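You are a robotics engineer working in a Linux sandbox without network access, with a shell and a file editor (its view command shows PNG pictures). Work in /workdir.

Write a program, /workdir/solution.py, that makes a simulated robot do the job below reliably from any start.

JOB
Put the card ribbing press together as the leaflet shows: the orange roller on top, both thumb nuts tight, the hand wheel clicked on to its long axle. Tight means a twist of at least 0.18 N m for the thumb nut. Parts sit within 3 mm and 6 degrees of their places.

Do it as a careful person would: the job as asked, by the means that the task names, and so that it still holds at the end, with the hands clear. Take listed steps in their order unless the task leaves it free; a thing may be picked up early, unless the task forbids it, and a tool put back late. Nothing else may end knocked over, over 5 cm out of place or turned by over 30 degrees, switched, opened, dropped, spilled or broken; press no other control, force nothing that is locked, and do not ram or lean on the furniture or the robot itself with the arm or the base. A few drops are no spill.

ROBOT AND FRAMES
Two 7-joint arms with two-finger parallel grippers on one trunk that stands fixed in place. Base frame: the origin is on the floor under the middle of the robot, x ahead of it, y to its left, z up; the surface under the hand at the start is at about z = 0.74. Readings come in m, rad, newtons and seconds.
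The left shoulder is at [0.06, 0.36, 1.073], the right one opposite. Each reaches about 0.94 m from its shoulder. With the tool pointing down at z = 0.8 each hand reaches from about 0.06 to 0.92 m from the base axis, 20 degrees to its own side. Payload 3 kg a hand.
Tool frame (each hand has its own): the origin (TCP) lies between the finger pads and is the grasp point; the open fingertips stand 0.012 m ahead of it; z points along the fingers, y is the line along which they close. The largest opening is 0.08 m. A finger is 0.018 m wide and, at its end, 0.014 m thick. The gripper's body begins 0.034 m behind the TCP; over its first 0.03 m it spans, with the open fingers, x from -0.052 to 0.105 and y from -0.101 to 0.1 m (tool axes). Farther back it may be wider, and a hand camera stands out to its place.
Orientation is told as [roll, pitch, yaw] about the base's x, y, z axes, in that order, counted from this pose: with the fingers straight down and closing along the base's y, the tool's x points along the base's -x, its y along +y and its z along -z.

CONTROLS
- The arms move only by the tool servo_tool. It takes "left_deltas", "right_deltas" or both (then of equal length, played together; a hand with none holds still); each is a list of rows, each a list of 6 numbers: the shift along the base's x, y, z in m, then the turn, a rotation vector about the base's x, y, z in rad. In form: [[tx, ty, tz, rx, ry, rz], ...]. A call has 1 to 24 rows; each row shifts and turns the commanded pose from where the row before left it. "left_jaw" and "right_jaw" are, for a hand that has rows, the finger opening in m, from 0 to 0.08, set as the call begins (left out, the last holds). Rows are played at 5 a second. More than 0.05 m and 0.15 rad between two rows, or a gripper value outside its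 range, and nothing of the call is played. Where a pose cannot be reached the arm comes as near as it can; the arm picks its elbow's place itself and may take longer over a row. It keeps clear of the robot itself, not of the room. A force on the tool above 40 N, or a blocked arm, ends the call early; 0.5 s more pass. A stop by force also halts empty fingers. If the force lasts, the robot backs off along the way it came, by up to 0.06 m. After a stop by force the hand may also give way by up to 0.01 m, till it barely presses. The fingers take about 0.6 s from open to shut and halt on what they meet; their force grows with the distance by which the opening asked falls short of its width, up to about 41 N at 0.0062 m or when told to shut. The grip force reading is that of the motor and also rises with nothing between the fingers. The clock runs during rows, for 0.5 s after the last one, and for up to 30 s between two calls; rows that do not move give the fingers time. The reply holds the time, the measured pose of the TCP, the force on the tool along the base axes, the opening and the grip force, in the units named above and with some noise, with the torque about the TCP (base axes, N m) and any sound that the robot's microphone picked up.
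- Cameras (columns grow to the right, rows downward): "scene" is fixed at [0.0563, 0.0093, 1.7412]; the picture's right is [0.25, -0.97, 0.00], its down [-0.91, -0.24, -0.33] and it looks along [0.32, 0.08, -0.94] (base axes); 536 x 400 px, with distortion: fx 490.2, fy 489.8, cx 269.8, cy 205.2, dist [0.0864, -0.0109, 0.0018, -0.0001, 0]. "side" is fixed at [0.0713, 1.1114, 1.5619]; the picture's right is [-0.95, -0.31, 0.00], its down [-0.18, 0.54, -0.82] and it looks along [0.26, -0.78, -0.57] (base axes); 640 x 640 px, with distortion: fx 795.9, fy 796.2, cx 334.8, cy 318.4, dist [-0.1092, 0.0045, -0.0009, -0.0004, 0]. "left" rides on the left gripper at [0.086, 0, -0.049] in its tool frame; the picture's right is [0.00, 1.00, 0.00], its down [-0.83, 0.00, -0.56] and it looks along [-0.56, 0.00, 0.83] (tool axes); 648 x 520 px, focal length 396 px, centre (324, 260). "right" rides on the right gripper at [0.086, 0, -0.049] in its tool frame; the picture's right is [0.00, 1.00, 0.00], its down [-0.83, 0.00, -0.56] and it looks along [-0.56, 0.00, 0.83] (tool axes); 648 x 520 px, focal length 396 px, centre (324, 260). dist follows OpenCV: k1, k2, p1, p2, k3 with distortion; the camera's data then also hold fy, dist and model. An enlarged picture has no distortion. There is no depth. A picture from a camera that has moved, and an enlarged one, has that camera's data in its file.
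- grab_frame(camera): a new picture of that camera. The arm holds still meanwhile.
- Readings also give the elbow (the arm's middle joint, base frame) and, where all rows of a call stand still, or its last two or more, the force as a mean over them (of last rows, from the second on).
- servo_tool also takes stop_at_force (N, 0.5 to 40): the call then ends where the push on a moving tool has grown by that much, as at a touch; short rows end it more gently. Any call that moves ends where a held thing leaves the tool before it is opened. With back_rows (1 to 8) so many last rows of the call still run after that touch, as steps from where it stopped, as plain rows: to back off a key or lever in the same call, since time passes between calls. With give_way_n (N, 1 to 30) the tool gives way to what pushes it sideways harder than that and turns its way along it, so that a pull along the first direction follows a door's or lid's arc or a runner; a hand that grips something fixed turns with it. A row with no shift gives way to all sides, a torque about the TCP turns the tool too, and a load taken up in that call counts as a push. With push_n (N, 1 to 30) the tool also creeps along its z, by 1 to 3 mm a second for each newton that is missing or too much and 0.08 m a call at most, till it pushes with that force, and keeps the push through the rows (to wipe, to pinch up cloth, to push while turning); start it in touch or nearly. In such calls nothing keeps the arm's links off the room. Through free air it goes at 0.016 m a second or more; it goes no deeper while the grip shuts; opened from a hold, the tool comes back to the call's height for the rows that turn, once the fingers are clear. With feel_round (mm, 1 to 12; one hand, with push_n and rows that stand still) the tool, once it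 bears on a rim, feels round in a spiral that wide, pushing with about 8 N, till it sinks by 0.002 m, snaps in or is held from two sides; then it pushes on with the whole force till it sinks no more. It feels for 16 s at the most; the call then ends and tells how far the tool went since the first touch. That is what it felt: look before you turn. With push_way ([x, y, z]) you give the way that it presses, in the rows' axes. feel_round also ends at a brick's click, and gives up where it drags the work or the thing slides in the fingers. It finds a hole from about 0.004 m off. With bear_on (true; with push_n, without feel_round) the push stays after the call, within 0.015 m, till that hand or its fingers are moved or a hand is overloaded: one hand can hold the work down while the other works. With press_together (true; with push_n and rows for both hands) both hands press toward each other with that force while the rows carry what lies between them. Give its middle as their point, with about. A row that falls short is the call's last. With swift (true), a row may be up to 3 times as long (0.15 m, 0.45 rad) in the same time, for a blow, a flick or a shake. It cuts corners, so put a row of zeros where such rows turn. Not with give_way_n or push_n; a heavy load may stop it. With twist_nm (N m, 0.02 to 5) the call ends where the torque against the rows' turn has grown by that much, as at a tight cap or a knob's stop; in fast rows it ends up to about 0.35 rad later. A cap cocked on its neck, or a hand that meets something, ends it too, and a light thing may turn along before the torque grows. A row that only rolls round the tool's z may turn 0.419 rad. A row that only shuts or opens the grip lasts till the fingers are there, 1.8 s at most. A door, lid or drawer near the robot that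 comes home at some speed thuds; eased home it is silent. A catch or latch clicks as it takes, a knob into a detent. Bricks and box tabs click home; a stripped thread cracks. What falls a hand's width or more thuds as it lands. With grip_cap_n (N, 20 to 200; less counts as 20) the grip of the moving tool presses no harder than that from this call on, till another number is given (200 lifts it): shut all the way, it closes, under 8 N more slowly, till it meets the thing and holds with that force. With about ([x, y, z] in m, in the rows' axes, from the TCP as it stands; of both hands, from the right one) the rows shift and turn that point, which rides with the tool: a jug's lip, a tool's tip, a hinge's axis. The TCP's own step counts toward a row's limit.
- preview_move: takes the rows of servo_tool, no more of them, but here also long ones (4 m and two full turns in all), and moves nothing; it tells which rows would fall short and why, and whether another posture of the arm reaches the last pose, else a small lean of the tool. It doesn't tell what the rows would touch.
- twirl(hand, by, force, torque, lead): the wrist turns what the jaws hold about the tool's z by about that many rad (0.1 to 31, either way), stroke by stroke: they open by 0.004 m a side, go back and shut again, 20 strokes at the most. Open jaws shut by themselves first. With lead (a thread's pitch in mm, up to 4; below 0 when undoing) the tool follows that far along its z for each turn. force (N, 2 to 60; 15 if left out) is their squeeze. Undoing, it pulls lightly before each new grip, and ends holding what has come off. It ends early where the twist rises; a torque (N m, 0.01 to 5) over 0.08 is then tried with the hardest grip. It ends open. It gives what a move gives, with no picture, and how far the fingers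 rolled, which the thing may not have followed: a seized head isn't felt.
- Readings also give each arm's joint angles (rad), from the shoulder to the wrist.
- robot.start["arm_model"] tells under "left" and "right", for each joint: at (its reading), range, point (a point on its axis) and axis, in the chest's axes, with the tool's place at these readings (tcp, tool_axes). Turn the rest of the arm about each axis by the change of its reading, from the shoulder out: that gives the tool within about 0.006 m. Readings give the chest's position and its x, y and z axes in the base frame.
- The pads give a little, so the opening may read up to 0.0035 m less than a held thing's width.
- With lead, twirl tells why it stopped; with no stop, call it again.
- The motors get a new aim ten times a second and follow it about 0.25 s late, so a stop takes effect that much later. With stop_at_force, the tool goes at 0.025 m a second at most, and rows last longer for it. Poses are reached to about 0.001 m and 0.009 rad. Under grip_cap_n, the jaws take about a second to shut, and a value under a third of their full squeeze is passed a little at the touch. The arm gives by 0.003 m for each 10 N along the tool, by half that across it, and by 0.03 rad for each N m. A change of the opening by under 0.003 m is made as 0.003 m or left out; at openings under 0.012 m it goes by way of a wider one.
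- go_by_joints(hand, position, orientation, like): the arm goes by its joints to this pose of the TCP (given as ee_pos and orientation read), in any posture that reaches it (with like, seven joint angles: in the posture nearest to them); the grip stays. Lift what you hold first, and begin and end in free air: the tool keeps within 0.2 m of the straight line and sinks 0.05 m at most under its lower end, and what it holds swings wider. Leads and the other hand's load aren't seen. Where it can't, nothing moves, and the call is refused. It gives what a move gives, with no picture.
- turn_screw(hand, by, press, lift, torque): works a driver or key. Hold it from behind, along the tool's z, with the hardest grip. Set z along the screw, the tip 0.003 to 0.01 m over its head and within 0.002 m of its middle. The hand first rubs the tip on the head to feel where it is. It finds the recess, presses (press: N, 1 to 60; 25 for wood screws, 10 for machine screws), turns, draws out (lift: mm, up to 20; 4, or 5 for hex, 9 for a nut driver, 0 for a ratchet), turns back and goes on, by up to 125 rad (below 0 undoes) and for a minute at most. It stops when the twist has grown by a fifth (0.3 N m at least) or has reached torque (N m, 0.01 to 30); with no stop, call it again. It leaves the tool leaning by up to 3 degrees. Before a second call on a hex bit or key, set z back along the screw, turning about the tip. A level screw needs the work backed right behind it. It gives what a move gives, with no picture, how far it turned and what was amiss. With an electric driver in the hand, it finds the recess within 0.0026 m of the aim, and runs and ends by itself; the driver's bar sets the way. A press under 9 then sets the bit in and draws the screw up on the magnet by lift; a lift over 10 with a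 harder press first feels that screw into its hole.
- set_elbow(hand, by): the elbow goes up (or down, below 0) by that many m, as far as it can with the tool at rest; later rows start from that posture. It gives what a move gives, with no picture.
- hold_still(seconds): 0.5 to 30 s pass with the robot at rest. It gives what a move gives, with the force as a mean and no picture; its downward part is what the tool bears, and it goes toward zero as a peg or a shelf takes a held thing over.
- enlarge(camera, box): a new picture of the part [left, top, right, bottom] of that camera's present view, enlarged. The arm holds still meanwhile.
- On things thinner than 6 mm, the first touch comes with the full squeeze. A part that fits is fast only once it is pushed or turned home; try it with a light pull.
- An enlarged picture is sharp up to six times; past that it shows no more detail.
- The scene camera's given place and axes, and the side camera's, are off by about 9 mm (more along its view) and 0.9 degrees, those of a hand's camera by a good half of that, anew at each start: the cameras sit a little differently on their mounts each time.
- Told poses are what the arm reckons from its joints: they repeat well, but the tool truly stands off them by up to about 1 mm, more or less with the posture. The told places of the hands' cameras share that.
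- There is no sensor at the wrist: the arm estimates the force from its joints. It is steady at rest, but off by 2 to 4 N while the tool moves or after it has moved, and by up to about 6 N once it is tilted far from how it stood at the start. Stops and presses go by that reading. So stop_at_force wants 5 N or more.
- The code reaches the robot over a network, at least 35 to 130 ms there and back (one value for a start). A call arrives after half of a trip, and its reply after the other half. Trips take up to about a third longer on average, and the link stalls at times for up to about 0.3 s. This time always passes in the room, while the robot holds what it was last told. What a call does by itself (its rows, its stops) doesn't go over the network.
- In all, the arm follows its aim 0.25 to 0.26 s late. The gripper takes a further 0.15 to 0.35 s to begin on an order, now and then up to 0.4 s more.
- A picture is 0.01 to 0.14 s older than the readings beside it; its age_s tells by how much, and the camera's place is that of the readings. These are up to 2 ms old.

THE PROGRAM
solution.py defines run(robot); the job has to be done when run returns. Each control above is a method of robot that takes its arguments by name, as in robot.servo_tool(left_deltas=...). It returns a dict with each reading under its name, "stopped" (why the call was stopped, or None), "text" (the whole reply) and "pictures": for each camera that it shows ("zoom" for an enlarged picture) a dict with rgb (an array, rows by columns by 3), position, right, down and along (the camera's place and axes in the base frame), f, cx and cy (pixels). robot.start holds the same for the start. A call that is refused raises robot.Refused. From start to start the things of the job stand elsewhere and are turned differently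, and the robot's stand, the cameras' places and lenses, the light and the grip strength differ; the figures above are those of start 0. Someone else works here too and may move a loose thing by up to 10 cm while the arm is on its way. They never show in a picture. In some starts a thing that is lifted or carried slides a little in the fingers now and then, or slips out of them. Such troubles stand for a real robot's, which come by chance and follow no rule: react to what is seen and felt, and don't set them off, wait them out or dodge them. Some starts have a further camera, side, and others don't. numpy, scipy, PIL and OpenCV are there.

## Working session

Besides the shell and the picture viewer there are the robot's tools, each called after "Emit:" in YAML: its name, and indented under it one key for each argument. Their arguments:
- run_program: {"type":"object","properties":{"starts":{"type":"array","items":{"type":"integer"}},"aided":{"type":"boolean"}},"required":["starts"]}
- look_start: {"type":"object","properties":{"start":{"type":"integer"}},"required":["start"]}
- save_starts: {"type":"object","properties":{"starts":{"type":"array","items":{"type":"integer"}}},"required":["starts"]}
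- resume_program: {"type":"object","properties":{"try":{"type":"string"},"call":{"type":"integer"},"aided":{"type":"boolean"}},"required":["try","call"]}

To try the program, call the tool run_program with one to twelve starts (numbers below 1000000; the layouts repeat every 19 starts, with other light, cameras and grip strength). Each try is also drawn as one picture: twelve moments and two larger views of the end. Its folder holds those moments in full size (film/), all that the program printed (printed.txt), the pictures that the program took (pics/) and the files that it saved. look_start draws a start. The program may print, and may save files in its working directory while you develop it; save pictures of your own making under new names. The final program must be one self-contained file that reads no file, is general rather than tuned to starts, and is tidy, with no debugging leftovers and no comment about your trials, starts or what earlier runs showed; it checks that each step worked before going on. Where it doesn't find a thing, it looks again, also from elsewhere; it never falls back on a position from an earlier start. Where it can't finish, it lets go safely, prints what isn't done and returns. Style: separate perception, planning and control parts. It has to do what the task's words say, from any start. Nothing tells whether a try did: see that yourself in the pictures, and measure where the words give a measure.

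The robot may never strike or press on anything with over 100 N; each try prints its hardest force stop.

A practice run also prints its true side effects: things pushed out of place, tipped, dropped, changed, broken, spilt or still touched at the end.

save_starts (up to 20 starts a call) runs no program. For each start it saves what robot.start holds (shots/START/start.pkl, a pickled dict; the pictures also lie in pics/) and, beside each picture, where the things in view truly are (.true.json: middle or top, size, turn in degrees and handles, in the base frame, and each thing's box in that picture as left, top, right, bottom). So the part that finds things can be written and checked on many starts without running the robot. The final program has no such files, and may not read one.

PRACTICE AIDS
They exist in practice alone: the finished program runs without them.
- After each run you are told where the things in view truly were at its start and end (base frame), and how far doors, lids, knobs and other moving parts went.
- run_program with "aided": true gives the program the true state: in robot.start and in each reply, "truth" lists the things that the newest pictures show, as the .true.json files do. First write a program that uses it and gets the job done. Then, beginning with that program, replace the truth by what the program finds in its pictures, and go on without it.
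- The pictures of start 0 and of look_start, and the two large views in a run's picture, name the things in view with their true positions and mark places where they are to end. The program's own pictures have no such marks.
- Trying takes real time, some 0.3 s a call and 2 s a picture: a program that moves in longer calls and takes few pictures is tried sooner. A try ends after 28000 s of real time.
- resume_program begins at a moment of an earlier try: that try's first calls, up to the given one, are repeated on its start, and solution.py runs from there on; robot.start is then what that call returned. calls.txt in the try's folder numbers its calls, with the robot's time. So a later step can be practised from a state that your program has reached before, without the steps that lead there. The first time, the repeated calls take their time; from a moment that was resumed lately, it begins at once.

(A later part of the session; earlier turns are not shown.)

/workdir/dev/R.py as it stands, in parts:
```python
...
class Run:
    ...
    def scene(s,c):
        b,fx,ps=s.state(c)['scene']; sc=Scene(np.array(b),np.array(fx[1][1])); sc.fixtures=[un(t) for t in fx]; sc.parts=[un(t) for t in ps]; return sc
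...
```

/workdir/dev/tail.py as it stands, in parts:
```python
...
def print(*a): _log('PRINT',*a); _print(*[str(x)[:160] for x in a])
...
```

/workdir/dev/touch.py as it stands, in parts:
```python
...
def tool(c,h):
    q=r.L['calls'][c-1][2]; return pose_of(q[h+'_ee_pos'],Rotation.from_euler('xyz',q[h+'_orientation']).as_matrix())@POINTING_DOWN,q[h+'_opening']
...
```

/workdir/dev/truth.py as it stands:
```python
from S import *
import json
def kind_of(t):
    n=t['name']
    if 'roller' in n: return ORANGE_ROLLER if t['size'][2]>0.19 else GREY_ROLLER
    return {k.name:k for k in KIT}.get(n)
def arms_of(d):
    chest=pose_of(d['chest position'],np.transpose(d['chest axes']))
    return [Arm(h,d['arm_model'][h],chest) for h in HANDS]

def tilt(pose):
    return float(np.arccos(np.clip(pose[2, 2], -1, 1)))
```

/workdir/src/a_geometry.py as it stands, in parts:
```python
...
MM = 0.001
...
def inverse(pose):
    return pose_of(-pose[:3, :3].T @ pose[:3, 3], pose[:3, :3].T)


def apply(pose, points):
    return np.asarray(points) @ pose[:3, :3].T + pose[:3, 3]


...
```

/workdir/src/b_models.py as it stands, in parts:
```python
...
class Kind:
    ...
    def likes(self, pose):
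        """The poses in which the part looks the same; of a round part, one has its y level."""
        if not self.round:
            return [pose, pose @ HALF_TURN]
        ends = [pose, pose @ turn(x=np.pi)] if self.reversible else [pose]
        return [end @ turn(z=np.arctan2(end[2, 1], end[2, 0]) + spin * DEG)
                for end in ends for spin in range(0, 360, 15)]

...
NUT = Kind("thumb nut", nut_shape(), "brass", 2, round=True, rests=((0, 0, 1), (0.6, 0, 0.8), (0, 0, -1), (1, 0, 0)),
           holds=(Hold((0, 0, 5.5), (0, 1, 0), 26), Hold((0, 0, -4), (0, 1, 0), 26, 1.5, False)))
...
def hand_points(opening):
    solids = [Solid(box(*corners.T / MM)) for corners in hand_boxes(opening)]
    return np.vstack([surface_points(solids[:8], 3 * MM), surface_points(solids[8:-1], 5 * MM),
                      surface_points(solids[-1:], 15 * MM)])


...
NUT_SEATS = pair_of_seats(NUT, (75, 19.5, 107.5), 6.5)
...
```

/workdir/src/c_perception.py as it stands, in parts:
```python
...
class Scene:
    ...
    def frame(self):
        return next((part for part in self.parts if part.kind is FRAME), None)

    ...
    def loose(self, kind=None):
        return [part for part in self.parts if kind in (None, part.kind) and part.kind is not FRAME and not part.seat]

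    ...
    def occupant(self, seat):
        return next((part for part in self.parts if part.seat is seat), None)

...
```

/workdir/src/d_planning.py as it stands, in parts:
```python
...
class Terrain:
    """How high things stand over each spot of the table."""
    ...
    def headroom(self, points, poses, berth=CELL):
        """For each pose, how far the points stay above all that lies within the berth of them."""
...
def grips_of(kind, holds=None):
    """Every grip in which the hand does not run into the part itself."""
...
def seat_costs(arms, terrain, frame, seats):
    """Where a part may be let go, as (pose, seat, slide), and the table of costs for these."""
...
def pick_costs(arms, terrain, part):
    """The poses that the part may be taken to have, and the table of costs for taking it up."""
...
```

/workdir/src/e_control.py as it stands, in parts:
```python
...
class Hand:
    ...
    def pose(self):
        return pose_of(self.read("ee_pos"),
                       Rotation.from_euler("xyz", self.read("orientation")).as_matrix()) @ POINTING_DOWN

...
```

```bash
cd /workdir; sed -n 1,330p src/f_job.py
```

```text
# ======================================================================================
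# Control: the job
# ======================================================================================

# Where the left and the right hand look over the board from: x and y from its middle.
LOOKOUTS = (((-0.04, 0.22), (-0.04, -0.22)), ((0.06, 0.38), (0.04, -0.04)), ((0.04, 0.04), (0.06, -0.38)),
            ((-0.12, 0.3), (-0.12, -0.3)))
TIGHT, FIRM = 0.22, 0.3  # newton metres: what a nut has to bear, and what it is given if the grip allows
NUT_GRIP = shift(z=NUT.holds[0].point[2] * MM + PAD_MIDDLE) @ POINTING_DOWN
STROKES = 3  # between two looks at a nut
WHEEL_PUSH = 30  # newtons
PUSH_STEP = 3 * MM
AIMS = (0, 0, 1.8 * MM, -1.8 * MM)  # how far aside a part is offered to its seat, till it goes in
ATTEMPTS = 7


class Fitter:
    """Puts the press together."""

    def __init__(self, robot):
        self.link = Link(robot)
        chest = pose_of(robot.start["chest position"], Rotation.from_matrix(robot.start["chest axes"]).as_matrix().T)
        self.arms = [Arm(name, robot.start["arm_model"][name], chest) for name in HANDS]
        self.hands = {arm: Hand(self.link, arm) for arm in self.arms}
        self.scene = None
        self.wheel_clicked = False

    def other(self, hand):
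        return next(other for other in self.hands.values() if other is not hand)

    # ---------- Getting about

    def travel(self, hand, goal, jaw=None):
        terrain = Terrain(self.scene)
        if hand.load:
            hand.move(*plan_carry(hand.arm, terrain, hand.points, hand.load, hand.pose, goal), pace=0.4)
        else:
            hand.move(*plan_path(hand.arm, terrain, hand.points, hand.pose, goal), pace=1.0, jaw=jaw)

    def park(self, hand):
        goal = shift(0.27, hand.side * 0.72, 1.08) @ turn(z=hand.side) @ POINTING_DOWN
        if distance(hand.pose, goal) > 0.03:
            try:
                self.travel(hand, goal)
            except FellShort:
                hand.rise(max(goal[2, 3] - hand.pose[2, 3], 0.01), pace=0.8)
            if distance(hand.pose, goal) > 0.03 or hand.wound_up:
                hand.unwind(goal)

    # ---------- Looking

    def first_look(self):
        """Learns how the cameras sit on the hands, and where the board and the leaflet are."""
        for hand in self.hands.values():
            hand.move(raised(hand.pose, 1.15 - hand.pose[2, 3]), pace=1.0)
        for x, y, z in ((0.4, 0.22, 1.25), (0.5, 0.26, 1.2), (0.44, 0.3, 1.28)):
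            for hand in sorted(self.hands.values(), key=lambda hand: hand.side * hand.pose[1, 3]):
                hand.move(shift(x, hand.side * y, z) @ turn(y=12 * DEG) @ POINTING_DOWN, pace=1.0, jaw=WIDEST_OPENING)
            views = []
            for hand in self.hands.values():
                wide = hand.picture()
                found = fit_mount(wide, [hand.picture(box) for box in FINGER_BOXES], hand.opening)
                if found.match > 0.45:
                    hand.mount = found.pose
                    views.append(View(wide, hand.pose @ hand.mount,
                                      [(shape, hand.pose @ at) for shape, at in hand.carried]))
            board = find_board(views) if len(views) == len(HANDS) else None
            if board and board.match > 0.3:
                board = raised(board.pose, TABLE_HEIGHT + BOARD_THICKNESS - board.pose[2, 3])
                leaflet = find_leaflet(views, board)
                if leaflet.match > 0.3:
                    self.scene = Scene(board, leaflet.pose)
                    return
        raise Setback("the cameras do not show the fingers, the board and the leaflet")

    def views_of(self, hand, thing, count):
        """Views of the thing from several sides, taken one by one as they are asked for."""
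        self.park(self.other(hand))
        for tool in plan_viewpoints(hand.arm, self.scene, thing, hand.mount, hand.carried,
                                    0.2 + thing.kind.shape.radius / 2)[:count]:
            with contextlib.suppress(FellShort):
                self.travel(hand, tool, jaw=WIDEST_OPENING)
            yield hand.view()

    def overviews(self):
        """Views by hand, taken as they are asked for: from the lookouts, then from all round the frame."""
        for places in LOOKOUTS:
            goals = {hand: plan_lookout(hand.arm, self.scene, *place)
                     for hand, place in zip(self.hands.values(), places)}
            for hand in sorted(goals, key=lambda hand: hand.side * (hand.pose[1, 3] - goals[hand][1, 3])):
                with contextlib.suppress(FellShort):
                    self.travel(hand, goals[hand], jaw=WIDEST_OPENING)
            yield {hand: hand.view() for hand in goals}
        for hand in self.hands.values() if self.scene.frame else ():
            yield from ({hand: view} for view in self.views_of(hand, self.scene.frame, 7))

    def survey(self):
        """Finds the frame and all loose parts anew, from as many places as it takes."""
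        scene = self.scene
        found, doubtful = copy.copy(scene), []
        found.parts = [scene.frame] + scene.built_in if scene.built_in else []
        for number, views in enumerate(self.overviews()):
            if found.built_in:
                found.follow_frame(best_fit(find_frame(found, [view], 0.12) for view in views.values()))
            if number == 0:
                found.parts = [part for part in found.parts if not knocked_out(part, views.values(), found)]
            for hand, view in views.items():
                doubtful += find_parts(view, hand.view_of_pixels, found)
            if not found.missing():
                break
        found.fill_up([(1, part) for part in scene.built_in] + doubtful)
        scene.parts = found.parts
        if scene.frame is None:
            raise Setback("the frame was not found")

    def look_closer(self, part):
        """Brings a loose part's pose up to date from near by and from several sides."""
        hand = max(self.hands.values(), key=lambda hand: hand.side * part.position[1])
        found = best_fit(find_again(part, view, self.scene) for view in self.views_of(hand, part, 3))
        if found.match > part.kind.good_match:
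            part.pose = found.pose

    def sight_frame(self, views):
        """Brings the frame's pose up to date, and tells whether the views show it."""
        return self.scene.follow_frame(find_frame(self.scene, views, 0.02))

    def sight_load(self, hand):
        """Brings up to date how the part lies in the hand, and gives the view."""
        load = hand.load
        if not hand.has(hand.grip):
            raise Setback(f"the {load.kind.name} has slipped")
        view = hand.view()
        found = find_in_hand(load, view, hand.pose)
        if found.match < 0.35:
            raise Setback(f"the {load.kind.name} has shifted in the hand")
        load.pose = load.kind.nearest(inverse(hand.pose) @ found.pose, load.pose)
        view.blockers.append((load.kind.shape, found.pose))
        return view

    def sits(self, part, seat, views):
        """Whether one of the views shows the part in its seat. Else the part gets the pose that they show."""
        for view in views:
            if self.sight_frame([view]):
                place = self.scene.frame.pose @ seat.pose
                found = find_in_seat(part, seat, view, self.scene)
                if found.match > FAIR_MATCH and found.edges > 15:
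                    if distance(found.pose, place) < 3 * MM and part.kind.turned(found.pose, place) < 5 * DEG:
                        return True
                    part.pose = found.pose
        return False

    def confirm(self, hand, part, seat):
        """Draws the hand back from a part that it has let go, and looks whether the part sits in its seat."""
        hand.rise(0.06)
        if not self.sits(part, seat, itertools.chain([hand.view()], self.views_of(hand, part, 2))):
            raise Setback(f"the {part.kind.name} does not sit right")
        self.scene.note_seated(part, seat)

    # ---------- Taking and leaving parts

    def reach_for(self, hand, transfer):
        """Brings the open fingers round the part, unless a close look finds that it lies otherwise than planned."""
        part, grip, scene = transfer.part, transfer.grip, self.scene
        way = plan_way_in(part.kind, transfer.source, grip)

        def tool_at(height):
            return shift(*height * way) @ part.kind.nearest(part.pose, transfer.source) @ grip.tool

        self.park(self.other(hand))
        self.travel(hand, tool_at(HOVER), jaw=grip.opening)
        above = hand.view()
        for view in itertools.chain([above], self.views_of(hand, part, 3)):
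            found = find_again(part, view, scene)
            if found.match > 0.45:
                break
        else:
            scene.not_there.append(part)
            raise Setback(f"the {part.kind.name} is not where it was")
        part.pose = found.pose
        if distance(part.pose, transfer.source) > 6 * MM or part.kind.turned(part.pose, transfer.source) > 7 * DEG:
            return False
        if view is not above:
            self.travel(hand, tool_at(HOVER), jaw=grip.opening)
        hand.move(tool_at(0.03))
        close = hand.view_of(apply(part.pose, part.kind.shape.corners))
        if fit_lying(part.kind, part.pose, close, scene.around(part)).match < 0.35:
            return False
        part.pose = fit(part.kind.shape, part.pose, [view, close], 2 * MM, scene.around(part),
                        (0.005, 0.005, 0.002, 0.03, 0.03, 0.1), np.eye(4)).pose
        if hand.feel(tool_at(0.022), tool_at(0)) > 2.5 * MM:
            scene.failed_grips.append(tool_at(0))
            raise Setback(f"the hand met something on its way to the {part.kind.name}")
        return True

    def reach(self, planner):
        """Brings open fingers round a part as the planner proposes, and gives the hand and the plan."""
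        for _ in range(4):
            transfer = planner()
            if not np.isfinite(transfer.cost):
                raise ShutIn("there is no way to take the part")
            if self.reach_for(self.hands[transfer.arm], transfer):
                return self.hands[transfer.arm], transfer
        raise Setback(f"the {transfer.part.kind.name} could not be made out")

    def take(self, planner):
        """Takes up a part as the planner proposes, and gives the hand and the plan."""
        hand, transfer = self.reach(planner)
        part, grip = transfer.part, transfer.grip
        way_out = part.pose[:3, 2] if part in dict(self.scene.arrivals(WHEEL_SEATS, 1)) else UP
        hand.set_jaw(0)
        if not hand.has(grip):
            hand.set_jaw(max(grip.opening, hand.opening + FINGER_ROOM))
            self.scene.failed_grips.append(hand.pose)
            raise Setback(f"the fingers missed the {part.kind.name}")
        self.scene.parts.remove(part)
        hand.load, hand.grip = Thing(part.kind, inverse(grip.tool)), grip
        hand.move(shift(*0.025 * way_out) @ hand.pose, pace=0.2)
        self.sight_load(hand)
        return hand, transfer

    def let_go(self, hand, slide=0.0):
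        """Opens the fingers a little and gives the part, which is back in the scene."""
        part = Thing(hand.load.kind, raised(hand.pose @ hand.load.pose, -slide))
        hand.set_jaw(max(hand.grip.opening, hand.opening + FINGER_ROOM))
        hand.load = None
        self.scene.parts.append(part)
        return part

    def put_down(self, hand, target=None):
        """Lays the part on the board: at the target if the grip allows, else wherever it does."""
        for _ in range(3):
            if target is None:
                target = plan_putting_down(hand.arm, self.scene, hand.load.kind, hand.present_grip, hand.pose)
            self.travel(hand, raised(target, 0.03) @ inverse(hand.load.pose))
            with contextlib.suppress(Setback):
                self.sight_load(hand)
            tool = target @ inverse(hand.load.pose)
            if can_place(hand.arm, self.scene, hand.present_grip, raised(target, 3 * MM)):
                break
            target = None
        hand.feel(raised(tool, 0.02), raised(tool, -MM), pace=0.04)
        self.let_go(hand)
        hand.rise(HOVER)

    def hand_over(self, giver, transfer):
        """Passes the part to the other hand, and gives that hand."""
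        taker, grip, kind = self.other(giver), transfer.onward.grip, giver.load.kind
        waiting = transfer.onward.source @ grip.tool @ shift(z=-STAND_OFF)
        self.travel(giver, transfer.target @ transfer.grip.tool)
        self.sight_load(giver)
        self.travel(taker, waiting, jaw=grip.opening)
        tool = kind.nearest(giver.pose @ giver.load.pose, transfer.onward.source) @ grip.tool
        taker.move(tool @ shift(z=-0.035))
        if taker.feel(tool) < 2.5 * MM:
            taker.set_jaw(0)
        if not taker.has(grip):
            taker.set_jaw(grip.opening)
            taker.move(waiting)
            raise Setback(f"the {kind.name} could not be handed over")
        giver.set_jaw(giver.grip.opening)
        giver.load, taker.load, taker.grip = None, Thing(kind, inverse(grip.tool)), grip
        giver.move(giver.pose @ shift(z=-STAND_OFF))
        self.park(giver)
        self.sight_load(taker)
        return taker

    def drag_free(self, parts):
        """Draws a part over the board under the fingertips, so that one of these can be taken."""
        plan = cheapest(plan_dragging(self.arms, self.scene, part) for part in parts)
        if np.isfinite(plan.cost):
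            hand, tool = self.hands[plan.arm], plan.source @ plan.grip.tool
            self.park(self.other(hand))
            self.travel(hand, raised(tool, HOVER), jaw=plan.grip.opening)
            if hand.feel(raised(tool, -5 * MM)) < 0.012:
                pressing = raised(hand.pose, -2 * MM)
                hand.feel(pressing, plan.target @ inverse(plan.source) @ pressing, force=25)
            hand.rise(HOVER)

    def take_or_free(self, planner, kind):
        """Takes up a part. If all of its kind seem shut in, also at a closer look, draws one free for next time."""
        with contextlib.suppress(ShutIn):
            return self.take(planner)
        for part in self.scene.next_to_take(kind):
            self.look_closer(part)
        try:
            return self.take(planner)
        except ShutIn:
            self.drag_free(self.scene.next_to_take(kind))
            raise

    def bring(self, seats, *extra_costs):
        """Gets a part for one of the seats into a hand, in a grip that can seat it."""
        def planner():
            parts = self.scene.next_to_take(seats[0].kind)
            if not parts:
                raise Setback(f"no {seats[0].kind.name} was found")
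            return plan_transfer(self.arms, self.scene, parts, seats, *extra_costs)

        for _ in range(5):
            hand, transfer = self.take_or_free(planner, seats[0].kind)
            if transfer.seat:
                return hand, transfer
            if transfer.onward:
                self.put_down(self.hand_over(hand, transfer))
            else:
                self.put_down(hand, transfer.target)
        raise Setback(f"the {seats[0].kind.name} could not be turned the right way up")

    # ---------- Building parts in

    def approach(self, hand, transfer, aside=0.0):
        """A function that gives the tool's pose for a gap between the part and the place where it is let go.

        aside moves that place the way in which the part could have swung unseen between the pads.
        """
        seat = transfer.seat
        place = seat.kind.nearest(raised(seat.pose, transfer.slide), inverse(self.scene.frame.pose) @ transfer.target)
        place = shift(*aside * np.cross(seat.way_out, (place @ transfer.grip.tool)[:3, 1])) @ place
        return lambda gap: self.scene.frame.pose @ shift(*gap * seat.way_out) @ place @ inverse(hand.load.pose)

    def line_up(self, hand, tool_at, gap):
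        """Brings the part to this gap from its place, by sight."""
        peek = plan_peek(hand.arm, self.scene, tool_at(gap + 0.045), hand.mount, hand.carried)
        self.travel(hand, peek)
        views = [self.sight_load(hand)]
        if not self.sight_frame(views):
            raise Setback("the frame is not where it was")
        if distance(peek, tool_at(gap + 0.045)) > 0.03:
```

```bash
cd /workdir; sed -n 331,560p src/f_job.py; cat dev/R.py
```

```text
            self.travel(hand, tool_at(gap + 0.03))
        hand.move(tool_at(gap))
        views.append(self.sight_load(hand))
        if not self.sight_frame(views):
            raise Setback("the frame is not where it was")
        if not has_room(self.scene, tool_at(1.5 * MM), hand.grip.opening):
            raise Setback(f"the {hand.load.kind.name} has slid too far in the fingers")

    def lower_in(self, hand, transfer, short=2.5 * MM):
        """Lowers the part into the frame, to no more than short above the place where it is let go."""
        entry = transfer.seat.depth - transfer.slide
        for aside in AIMS:
            tool_at = self.approach(hand, transfer, aside)
            self.line_up(hand, tool_at, entry + 8 * MM)
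            if hand.feel(tool_at(entry + 3 * MM), tool_at(-0.5 * MM)) < short:
                return
            hand.move(tool_at(entry + 0.02), pace=0.2)
        raise Setback(f"the {hand.load.kind.name} does not go in")

    def build_in(self, seats):
        hand, transfer = self.bring(seats)
        self.lower_in(hand, transfer)
        self.confirm(hand, self.let_go(hand, transfer.slide), transfer.seat)

    def build_in_orange_roller(self, seats):
        """Its long axle goes to the end of the frame where the wheel can best be pushed on."""
        self.build_in([seats[wheel_end(self.arms, self.scene)]])

    def screw_on(self, seats):
        """Runs a nut down its stud till it is tight."""
        nut, seat = next(self.scene.arrivals(seats, 1), (None, None))
        if nut:
            hand, _ = self.reach(lambda: plan_transfer(self.arms, self.scene, [nut], [seat]))
        else:
            hand, nut, seat = self.start_nut(seats)
        self.tighten(hand, nut, seat)
        self.confirm(hand, nut, seat)

    def start_nut(self, seats):
        """Sets a nut on a stud, and starts it on the thread with a turn about its own axis."""
        hand, transfer = self.bring(seats)
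        self.lower_in(hand, transfer, short=8 * MM)
        hand.roll(-np.clip(hand.roll_left - 0.4, 0.1, 2.6), hand.load.pose)
        return hand, self.let_go(hand), transfer.seat

    def tighten(self, hand, nut, seat):
        """Turns the nut down, a few strokes between looks, till it lies on the plate and bears a twist twice over."""
        place, thread_left = self.scene.frame.pose @ seat.pose, seat.depth
        nut.pose = raised(place, nut.pose[2, 3] - place[2, 3])
        for _ in range(12):
            upright = shift(*nut.position[:2], max(nut.position[2], place[2, 3]))
            hand.move(NUT.nearest(upright, hand.pose @ inverse(NUT_GRIP)) @ NUT_GRIP)
            resisted = hand.twirl(STROKES, TIGHT)
            thread_left -= STROKES * STROKE / (2 * np.pi) * NUT_PITCH * MM
            hand.set_jaw(hand.grip.opening)
            found = find_on_stud(place, hand.pose, hand.view())
            if found.match < FAIR_MATCH:
                raise Setback("the thumb nut has come off its stud")
            nut.pose, gap = found.pose, found.pose[2, 3] - place[2, 3]
            if (resisted or thread_left < 0) and hand.twist(TIGHT):
                if gap > 2 * MM:  # cross-threaded
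                    self.link("twirl", hand=hand.name, by=-STROKE, lead=-NUT_PITCH, force=40)
                    hand.set_jaw(hand.grip.opening)
                elif hand.twist(FIRM) or hand.twist(TIGHT):
                    return
        raise Setback("the thumb nut does not get tight")

    def brace(self, helper, seat, hand, tool):
        """Holds the press by its top plate, clear of the other hand's pose."""
        scene = self.scene
        plan = plan_brace(helper.arm, scene, seat, hand.arm, tool)
        if not np.isfinite(plan.cost):
            raise Setback("there is no way to hold the press")
        hold = inverse(scene.frame.pose) @ plan.source @ plan.grip.tool
        self.travel(helper, raised(scene.frame.pose @ hold, 0.06), jaw=plan.grip.opening)
        self.sight_frame([helper.view()])
        if helper.feel(raised(scene.frame.pose @ hold, 0.03), scene.frame.pose @ hold) > 3 * MM:
            raise Setback("the hand met something on its way to the top plate")
        helper.set_jaw(0)
        if not helper.has(plan.grip):
            raise Setback("the fingers missed the top plate")

    def click_on(self, hand, tool_at, depth):
        """Slides the wheel over the axle, pushes harder step by step and eases off. Tells whether it clicked."""
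        def clicked():
            return max(self.link.heard.rfind("snap"), self.link.heard.rfind("click")) > self.link.heard.rfind("pop")

        self.link.heard = ""
        gap = hand.feel(tool_at(depth + 4 * MM), tool_at(-4 * MM)) - 4 * MM
        if gap > depth - 6 * MM:
            return False
        step, steps = np.r_[(tool_at(0) - tool_at(PUSH_STEP))[:3, 3], 0, 0, 0], 0
        while not clicked() and steps < 9 and np.linalg.norm(hand.read("wrist_force")) < WHEEL_PUSH:
            if hand.play([step.tolist(), STILL]):
                return clicked()
            steps += 1
        hand.play([(-step).tolist()] * (steps - clicked() * round(gap / PUSH_STEP)))
        return clicked()

    def push_on(self, seats):
        """One hand holds the press while the other pushes the wheel on till it clicks."""
        scene = self.scene
        seat = next(seat for seat, roller in zip(seats, ORANGE_ROLLER_SEATS) if scene.occupant(roller))
        hand, transfer = self.bring([seat], bracing_costs(self.arms, scene, seat))
        helper, tool_at = self.other(hand), self.approach(hand, transfer)
        self.line_up(hand, tool_at, seat.depth + 0.02)
        self.brace(helper, seat, hand, tool_at(0))
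        for aside in AIMS:
            tool_at = self.approach(hand, transfer, aside)
            self.line_up(hand, tool_at, seat.depth + 8 * MM)
            if self.click_on(hand, tool_at, seat.depth):
                break
            hand.move(tool_at(seat.depth + 0.02), pace=0.2)
        else:
            raise Setback("the hand wheel does not click on")
        self.wheel_clicked = True
        hand.move(tool_at(0), pace=0.1)  # draws the roller back to the middle of its play
        self.sight_frame([self.sight_load(hand)])
        hand.move(shift(*np.clip((tool_at(0) - hand.pose)[:3, 3], -1.5 * MM, 1.5 * MM)) @ hand.pose, pace=0.1)
        wheel = self.let_go(hand)
        self.withdraw(helper)
        self.park(helper)
        self.confirm(hand, wheel, seat)

    # ---------- The whole job

    def make_room(self, seats):
        """Moves away the loose parts that filling the seats would shut in."""
        for part in parts_shut_in(self.arms, self.scene, seats):
            def planner():
                return plan_setting_aside(self.arms, self.scene, part)

            if np.isfinite(planner().cost):
                hand, transfer = self.take(planner)
                self.put_down(hand, transfer.target)

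    def withdraw(self, hand):
        """Opens a hand that carries nothing, and lifts it clear."""
        if hand.pose[2, 3] < TABLE_HEIGHT + 0.14:
            if hand.read("grasp_force") > 5:
                hand.set_jaw(hand.opening + 2 * FINGER_ROOM)
            hand.rise(0.06)

    def free_hands(self):
        """Gets both hands empty and clear of the work."""
        for hand in sorted(self.hands.values(), key=lambda hand: hand.load is not None):
            if hand.load and self.wheel_clicked:
                self.let_go(hand)
            if hand.load:
                self.park(self.other(hand))
                hand.set_jaw(0)
            if hand.load and hand.opening > MM:
                self.put_down(hand)
            else:
                hand.load = None
                self.withdraw(hand)
            if self.scene and hand.wound_up:
                self.park(hand)

    def persist(self, action, recovery):
        """Does the action, and after each setback frees the hands, recovers and tries again."""
        for attempt in range(ATTEMPTS):
            try:
                if attempt:
                    self.free_hands()
                    recovery()
                return action()
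            except SETBACKS as setback:
                print(f"Setback: {setback}")
                if attempt == ATTEMPTS - 1:
                    raise

    def next_step(self):
        """The free seats of the leaflet's first step that is not done, and the way to fill one."""
        for seats, count, action in ((LOWER_BLOCK_SEATS, 2, self.build_in), (GREY_ROLLER_SEATS, 1, self.build_in),
                                     (PLATFORM_SEATS, 2, self.build_in), (UPPER_BLOCK_SEATS, 2, self.build_in),
                                     (ORANGE_ROLLER_SEATS, 1, self.build_in_orange_roller),
                                     (PLATE_SEATS, 1, self.build_in), (NUT_SEATS, 2, self.screw_on),
                                     (WHEEL_SEATS, 1, self.push_on)):
            free = [seat for seat in seats if not self.scene.occupant(seat)]
            if len(seats) - len(free) < count:
                return free, action
        return [], None

    def fit_next_part(self):
        seats, action = self.next_step()
        if seats:
            self.make_room(seats)
            action(seats)

    def look_again(self):
        """Surveys the table after a setback. A part may have come to sit in its seat all the same."""
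        self.survey()
        for part, seat in self.scene.arrivals(self.next_step()[0], 0):
            if part.kind not in (NUT, WHEEL) or self.wheel_clicked:
                self.scene.note_seated(part, seat)

    def assemble(self):
        if self.scene is None:
            self.persist(self.first_look, self.free_hands)
            self.persist(self.survey, self.free_hands)
            self.scene.note_cradles()
        for _ in range(2 * sum(kind.count for kind in KIT)):
            self.persist(self.fit_next_part, self.look_again)

    def stand_clear(self):
        self.free_hands()
        for hand in self.hands.values() if self.scene else ():
            self.park(hand)

    def left_to_do(self):
        built_in = [part.kind for part in self.scene.built_in] if self.scene else []
        return [kind.name for kind in KIT if kind is not FRAME and built_in.count(kind) < kind.count]


def run(robot):
    fitter = Fitter(robot)
    with contextlib.suppress(*SETBACKS):
        fitter.assemble()
    with contextlib.suppress(*SETBACKS):
        fitter.persist(fitter.stand_clear, fitter.free_hands)
    left = fitter.left_to_do()
    print(f"Not finished. Still to be fitted: {', '.join(left)}" if left else "The press is assembled.")
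from truth import *
SEATS=LOWER_BLOCK_SEATS+GREY_ROLLER_SEATS+PLATFORM_SEATS+UPPER_BLOCK_SEATS+ORANGE_ROLLER_SEATS+PLATE_SEATS+NUT_SEATS+WHEEL_SEATS
KINDS=list(KIT)+[BOARD,LEAFLET_SPACE,ROLLER_CRADLE,WHEEL_CRADLE]
def un(t): return Thing(KINDS[t[0]],np.array(t[1]),None if t[2] is None else SEATS[t[2]])
class Run:
    def __init__(s,name):
        s.name=name; s.L=pickle.load(open(f'/workdir/runs/{name}/log.pkl','rb')); s.V={v['call']:v for v in s.L['views']}
        fs=[f for f in sorted(glob.glob(f'/workdir/runs/{name}/pics/*.png'),key=lambda f:int(os.path.basename(f).split('_')[0]))]
        cs=[i+1 for i,c in enumerate(s.L['calls']) if c[3]]; s.files=dict(zip(cs[::-1],fs[::-1]))
        s.arms=[Arm(h,s.L['model'][h],shift(z=1.073)) for h in HANDS]
    def pic(s,c): return dict(s.L['calls'][c-1][3][0],rgb=cv2.imread(s.files[c])[:,:,::-1].copy())
    def view(s,c):
        v=s.V[c]; return View(s.pic(c),v['pose'],[(FINGER,v['tool']@p) for p in finger_poses(v['opening'])])
    def state(s,c): return [x for x in s.L['states'] if x['call']==c][-1]
    def scene(s,c):
        b,fx,ps=s.state(c)['scene']; sc=Scene(np.array(b),np.array(fx[1][1])); sc.fixtures=[un(t) for t in fx]; sc.parts=[un(t) for t in ps]; return sc
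    def load(s,c):
        l=s.state(c)['hands'][HANDS.index(s.V[c]['hand'])][1]; return l and un(l)
    def truth(s,c): return s.L['calls'][c-1][2].get('truth')
```

```bash
cd /workdir; cd dev; cat > t198.py <<'E'
from R import *
r=Run('046_start198')
print([x['call'] for x in r.L['states'] if 385<x['call']<430])
for c in (398,):
    sc=r.scene(c)
    for p in sc.parts: print(p.kind.name,(p.position*1000).round(1),p.seat is not None, np.degrees(np.arccos(p.pose[2,2])).round(1))
    nut=sc.loose(NUT)[0]
    seats=[s for s in NUT_SEATS if not sc.occupant(s)]
    targets,seating=seat_costs(r.arms,Terrain(sc,[nut]),sc.frame.pose,seats)
    print('seating',seating.min(axis=(1,2)))
    src,taking=pick_costs(r.arms,Terrain(sc,[nut]),nut)
    print('taking',taking.min(axis=(1,2)))
    print(targets[0][0][:3,3])
E
python t198.py
```

```text
[386, 387, 388, 389, 390, 391, 392, 393, 394, 395, 396, 397, 398, 399, 400, 401, 402, 403, 404, 405, 406, 407, 408, 409, 410, 411, 412, 413, 414, 415, 416, 417, 418, 419, 420, 421, 422, 423, 424, 425, 426, 427, 428, 429]
press frame [ 702.8 -115.3  749.4] False 0.1
bearing block [717.1 -41.6 788.3] True 0.1
bearing block [ 688.4 -188.9  788.5] True 0.1
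grey roller [ 702.8 -115.2  793.4] True 90.1
feed platform [ 657.1 -106.4  792.4] True 0.1
feed platform [ 748.4 -124.1  792.4] True 0.1
bearing block [717.1 -41.6 818.3] True 0.1
thumb nut [ 446.  -196.7  748.2] False 14.2
hand wheel [ 654.  -381.8  777.4] False 89.5
bearing block [ 688.4 -188.8  818.5] True 0.1
orange roller [ 702.8 -115.2  823.4] True 89.9
top plate [ 702.8 -115.2  841.9] True 0.1
thumb nut [ 707.6 -192.5  857. ] True 0.1
seating [0. 0.]
taking [inf inf]
[ 0.7  -0.04  0.86]
```

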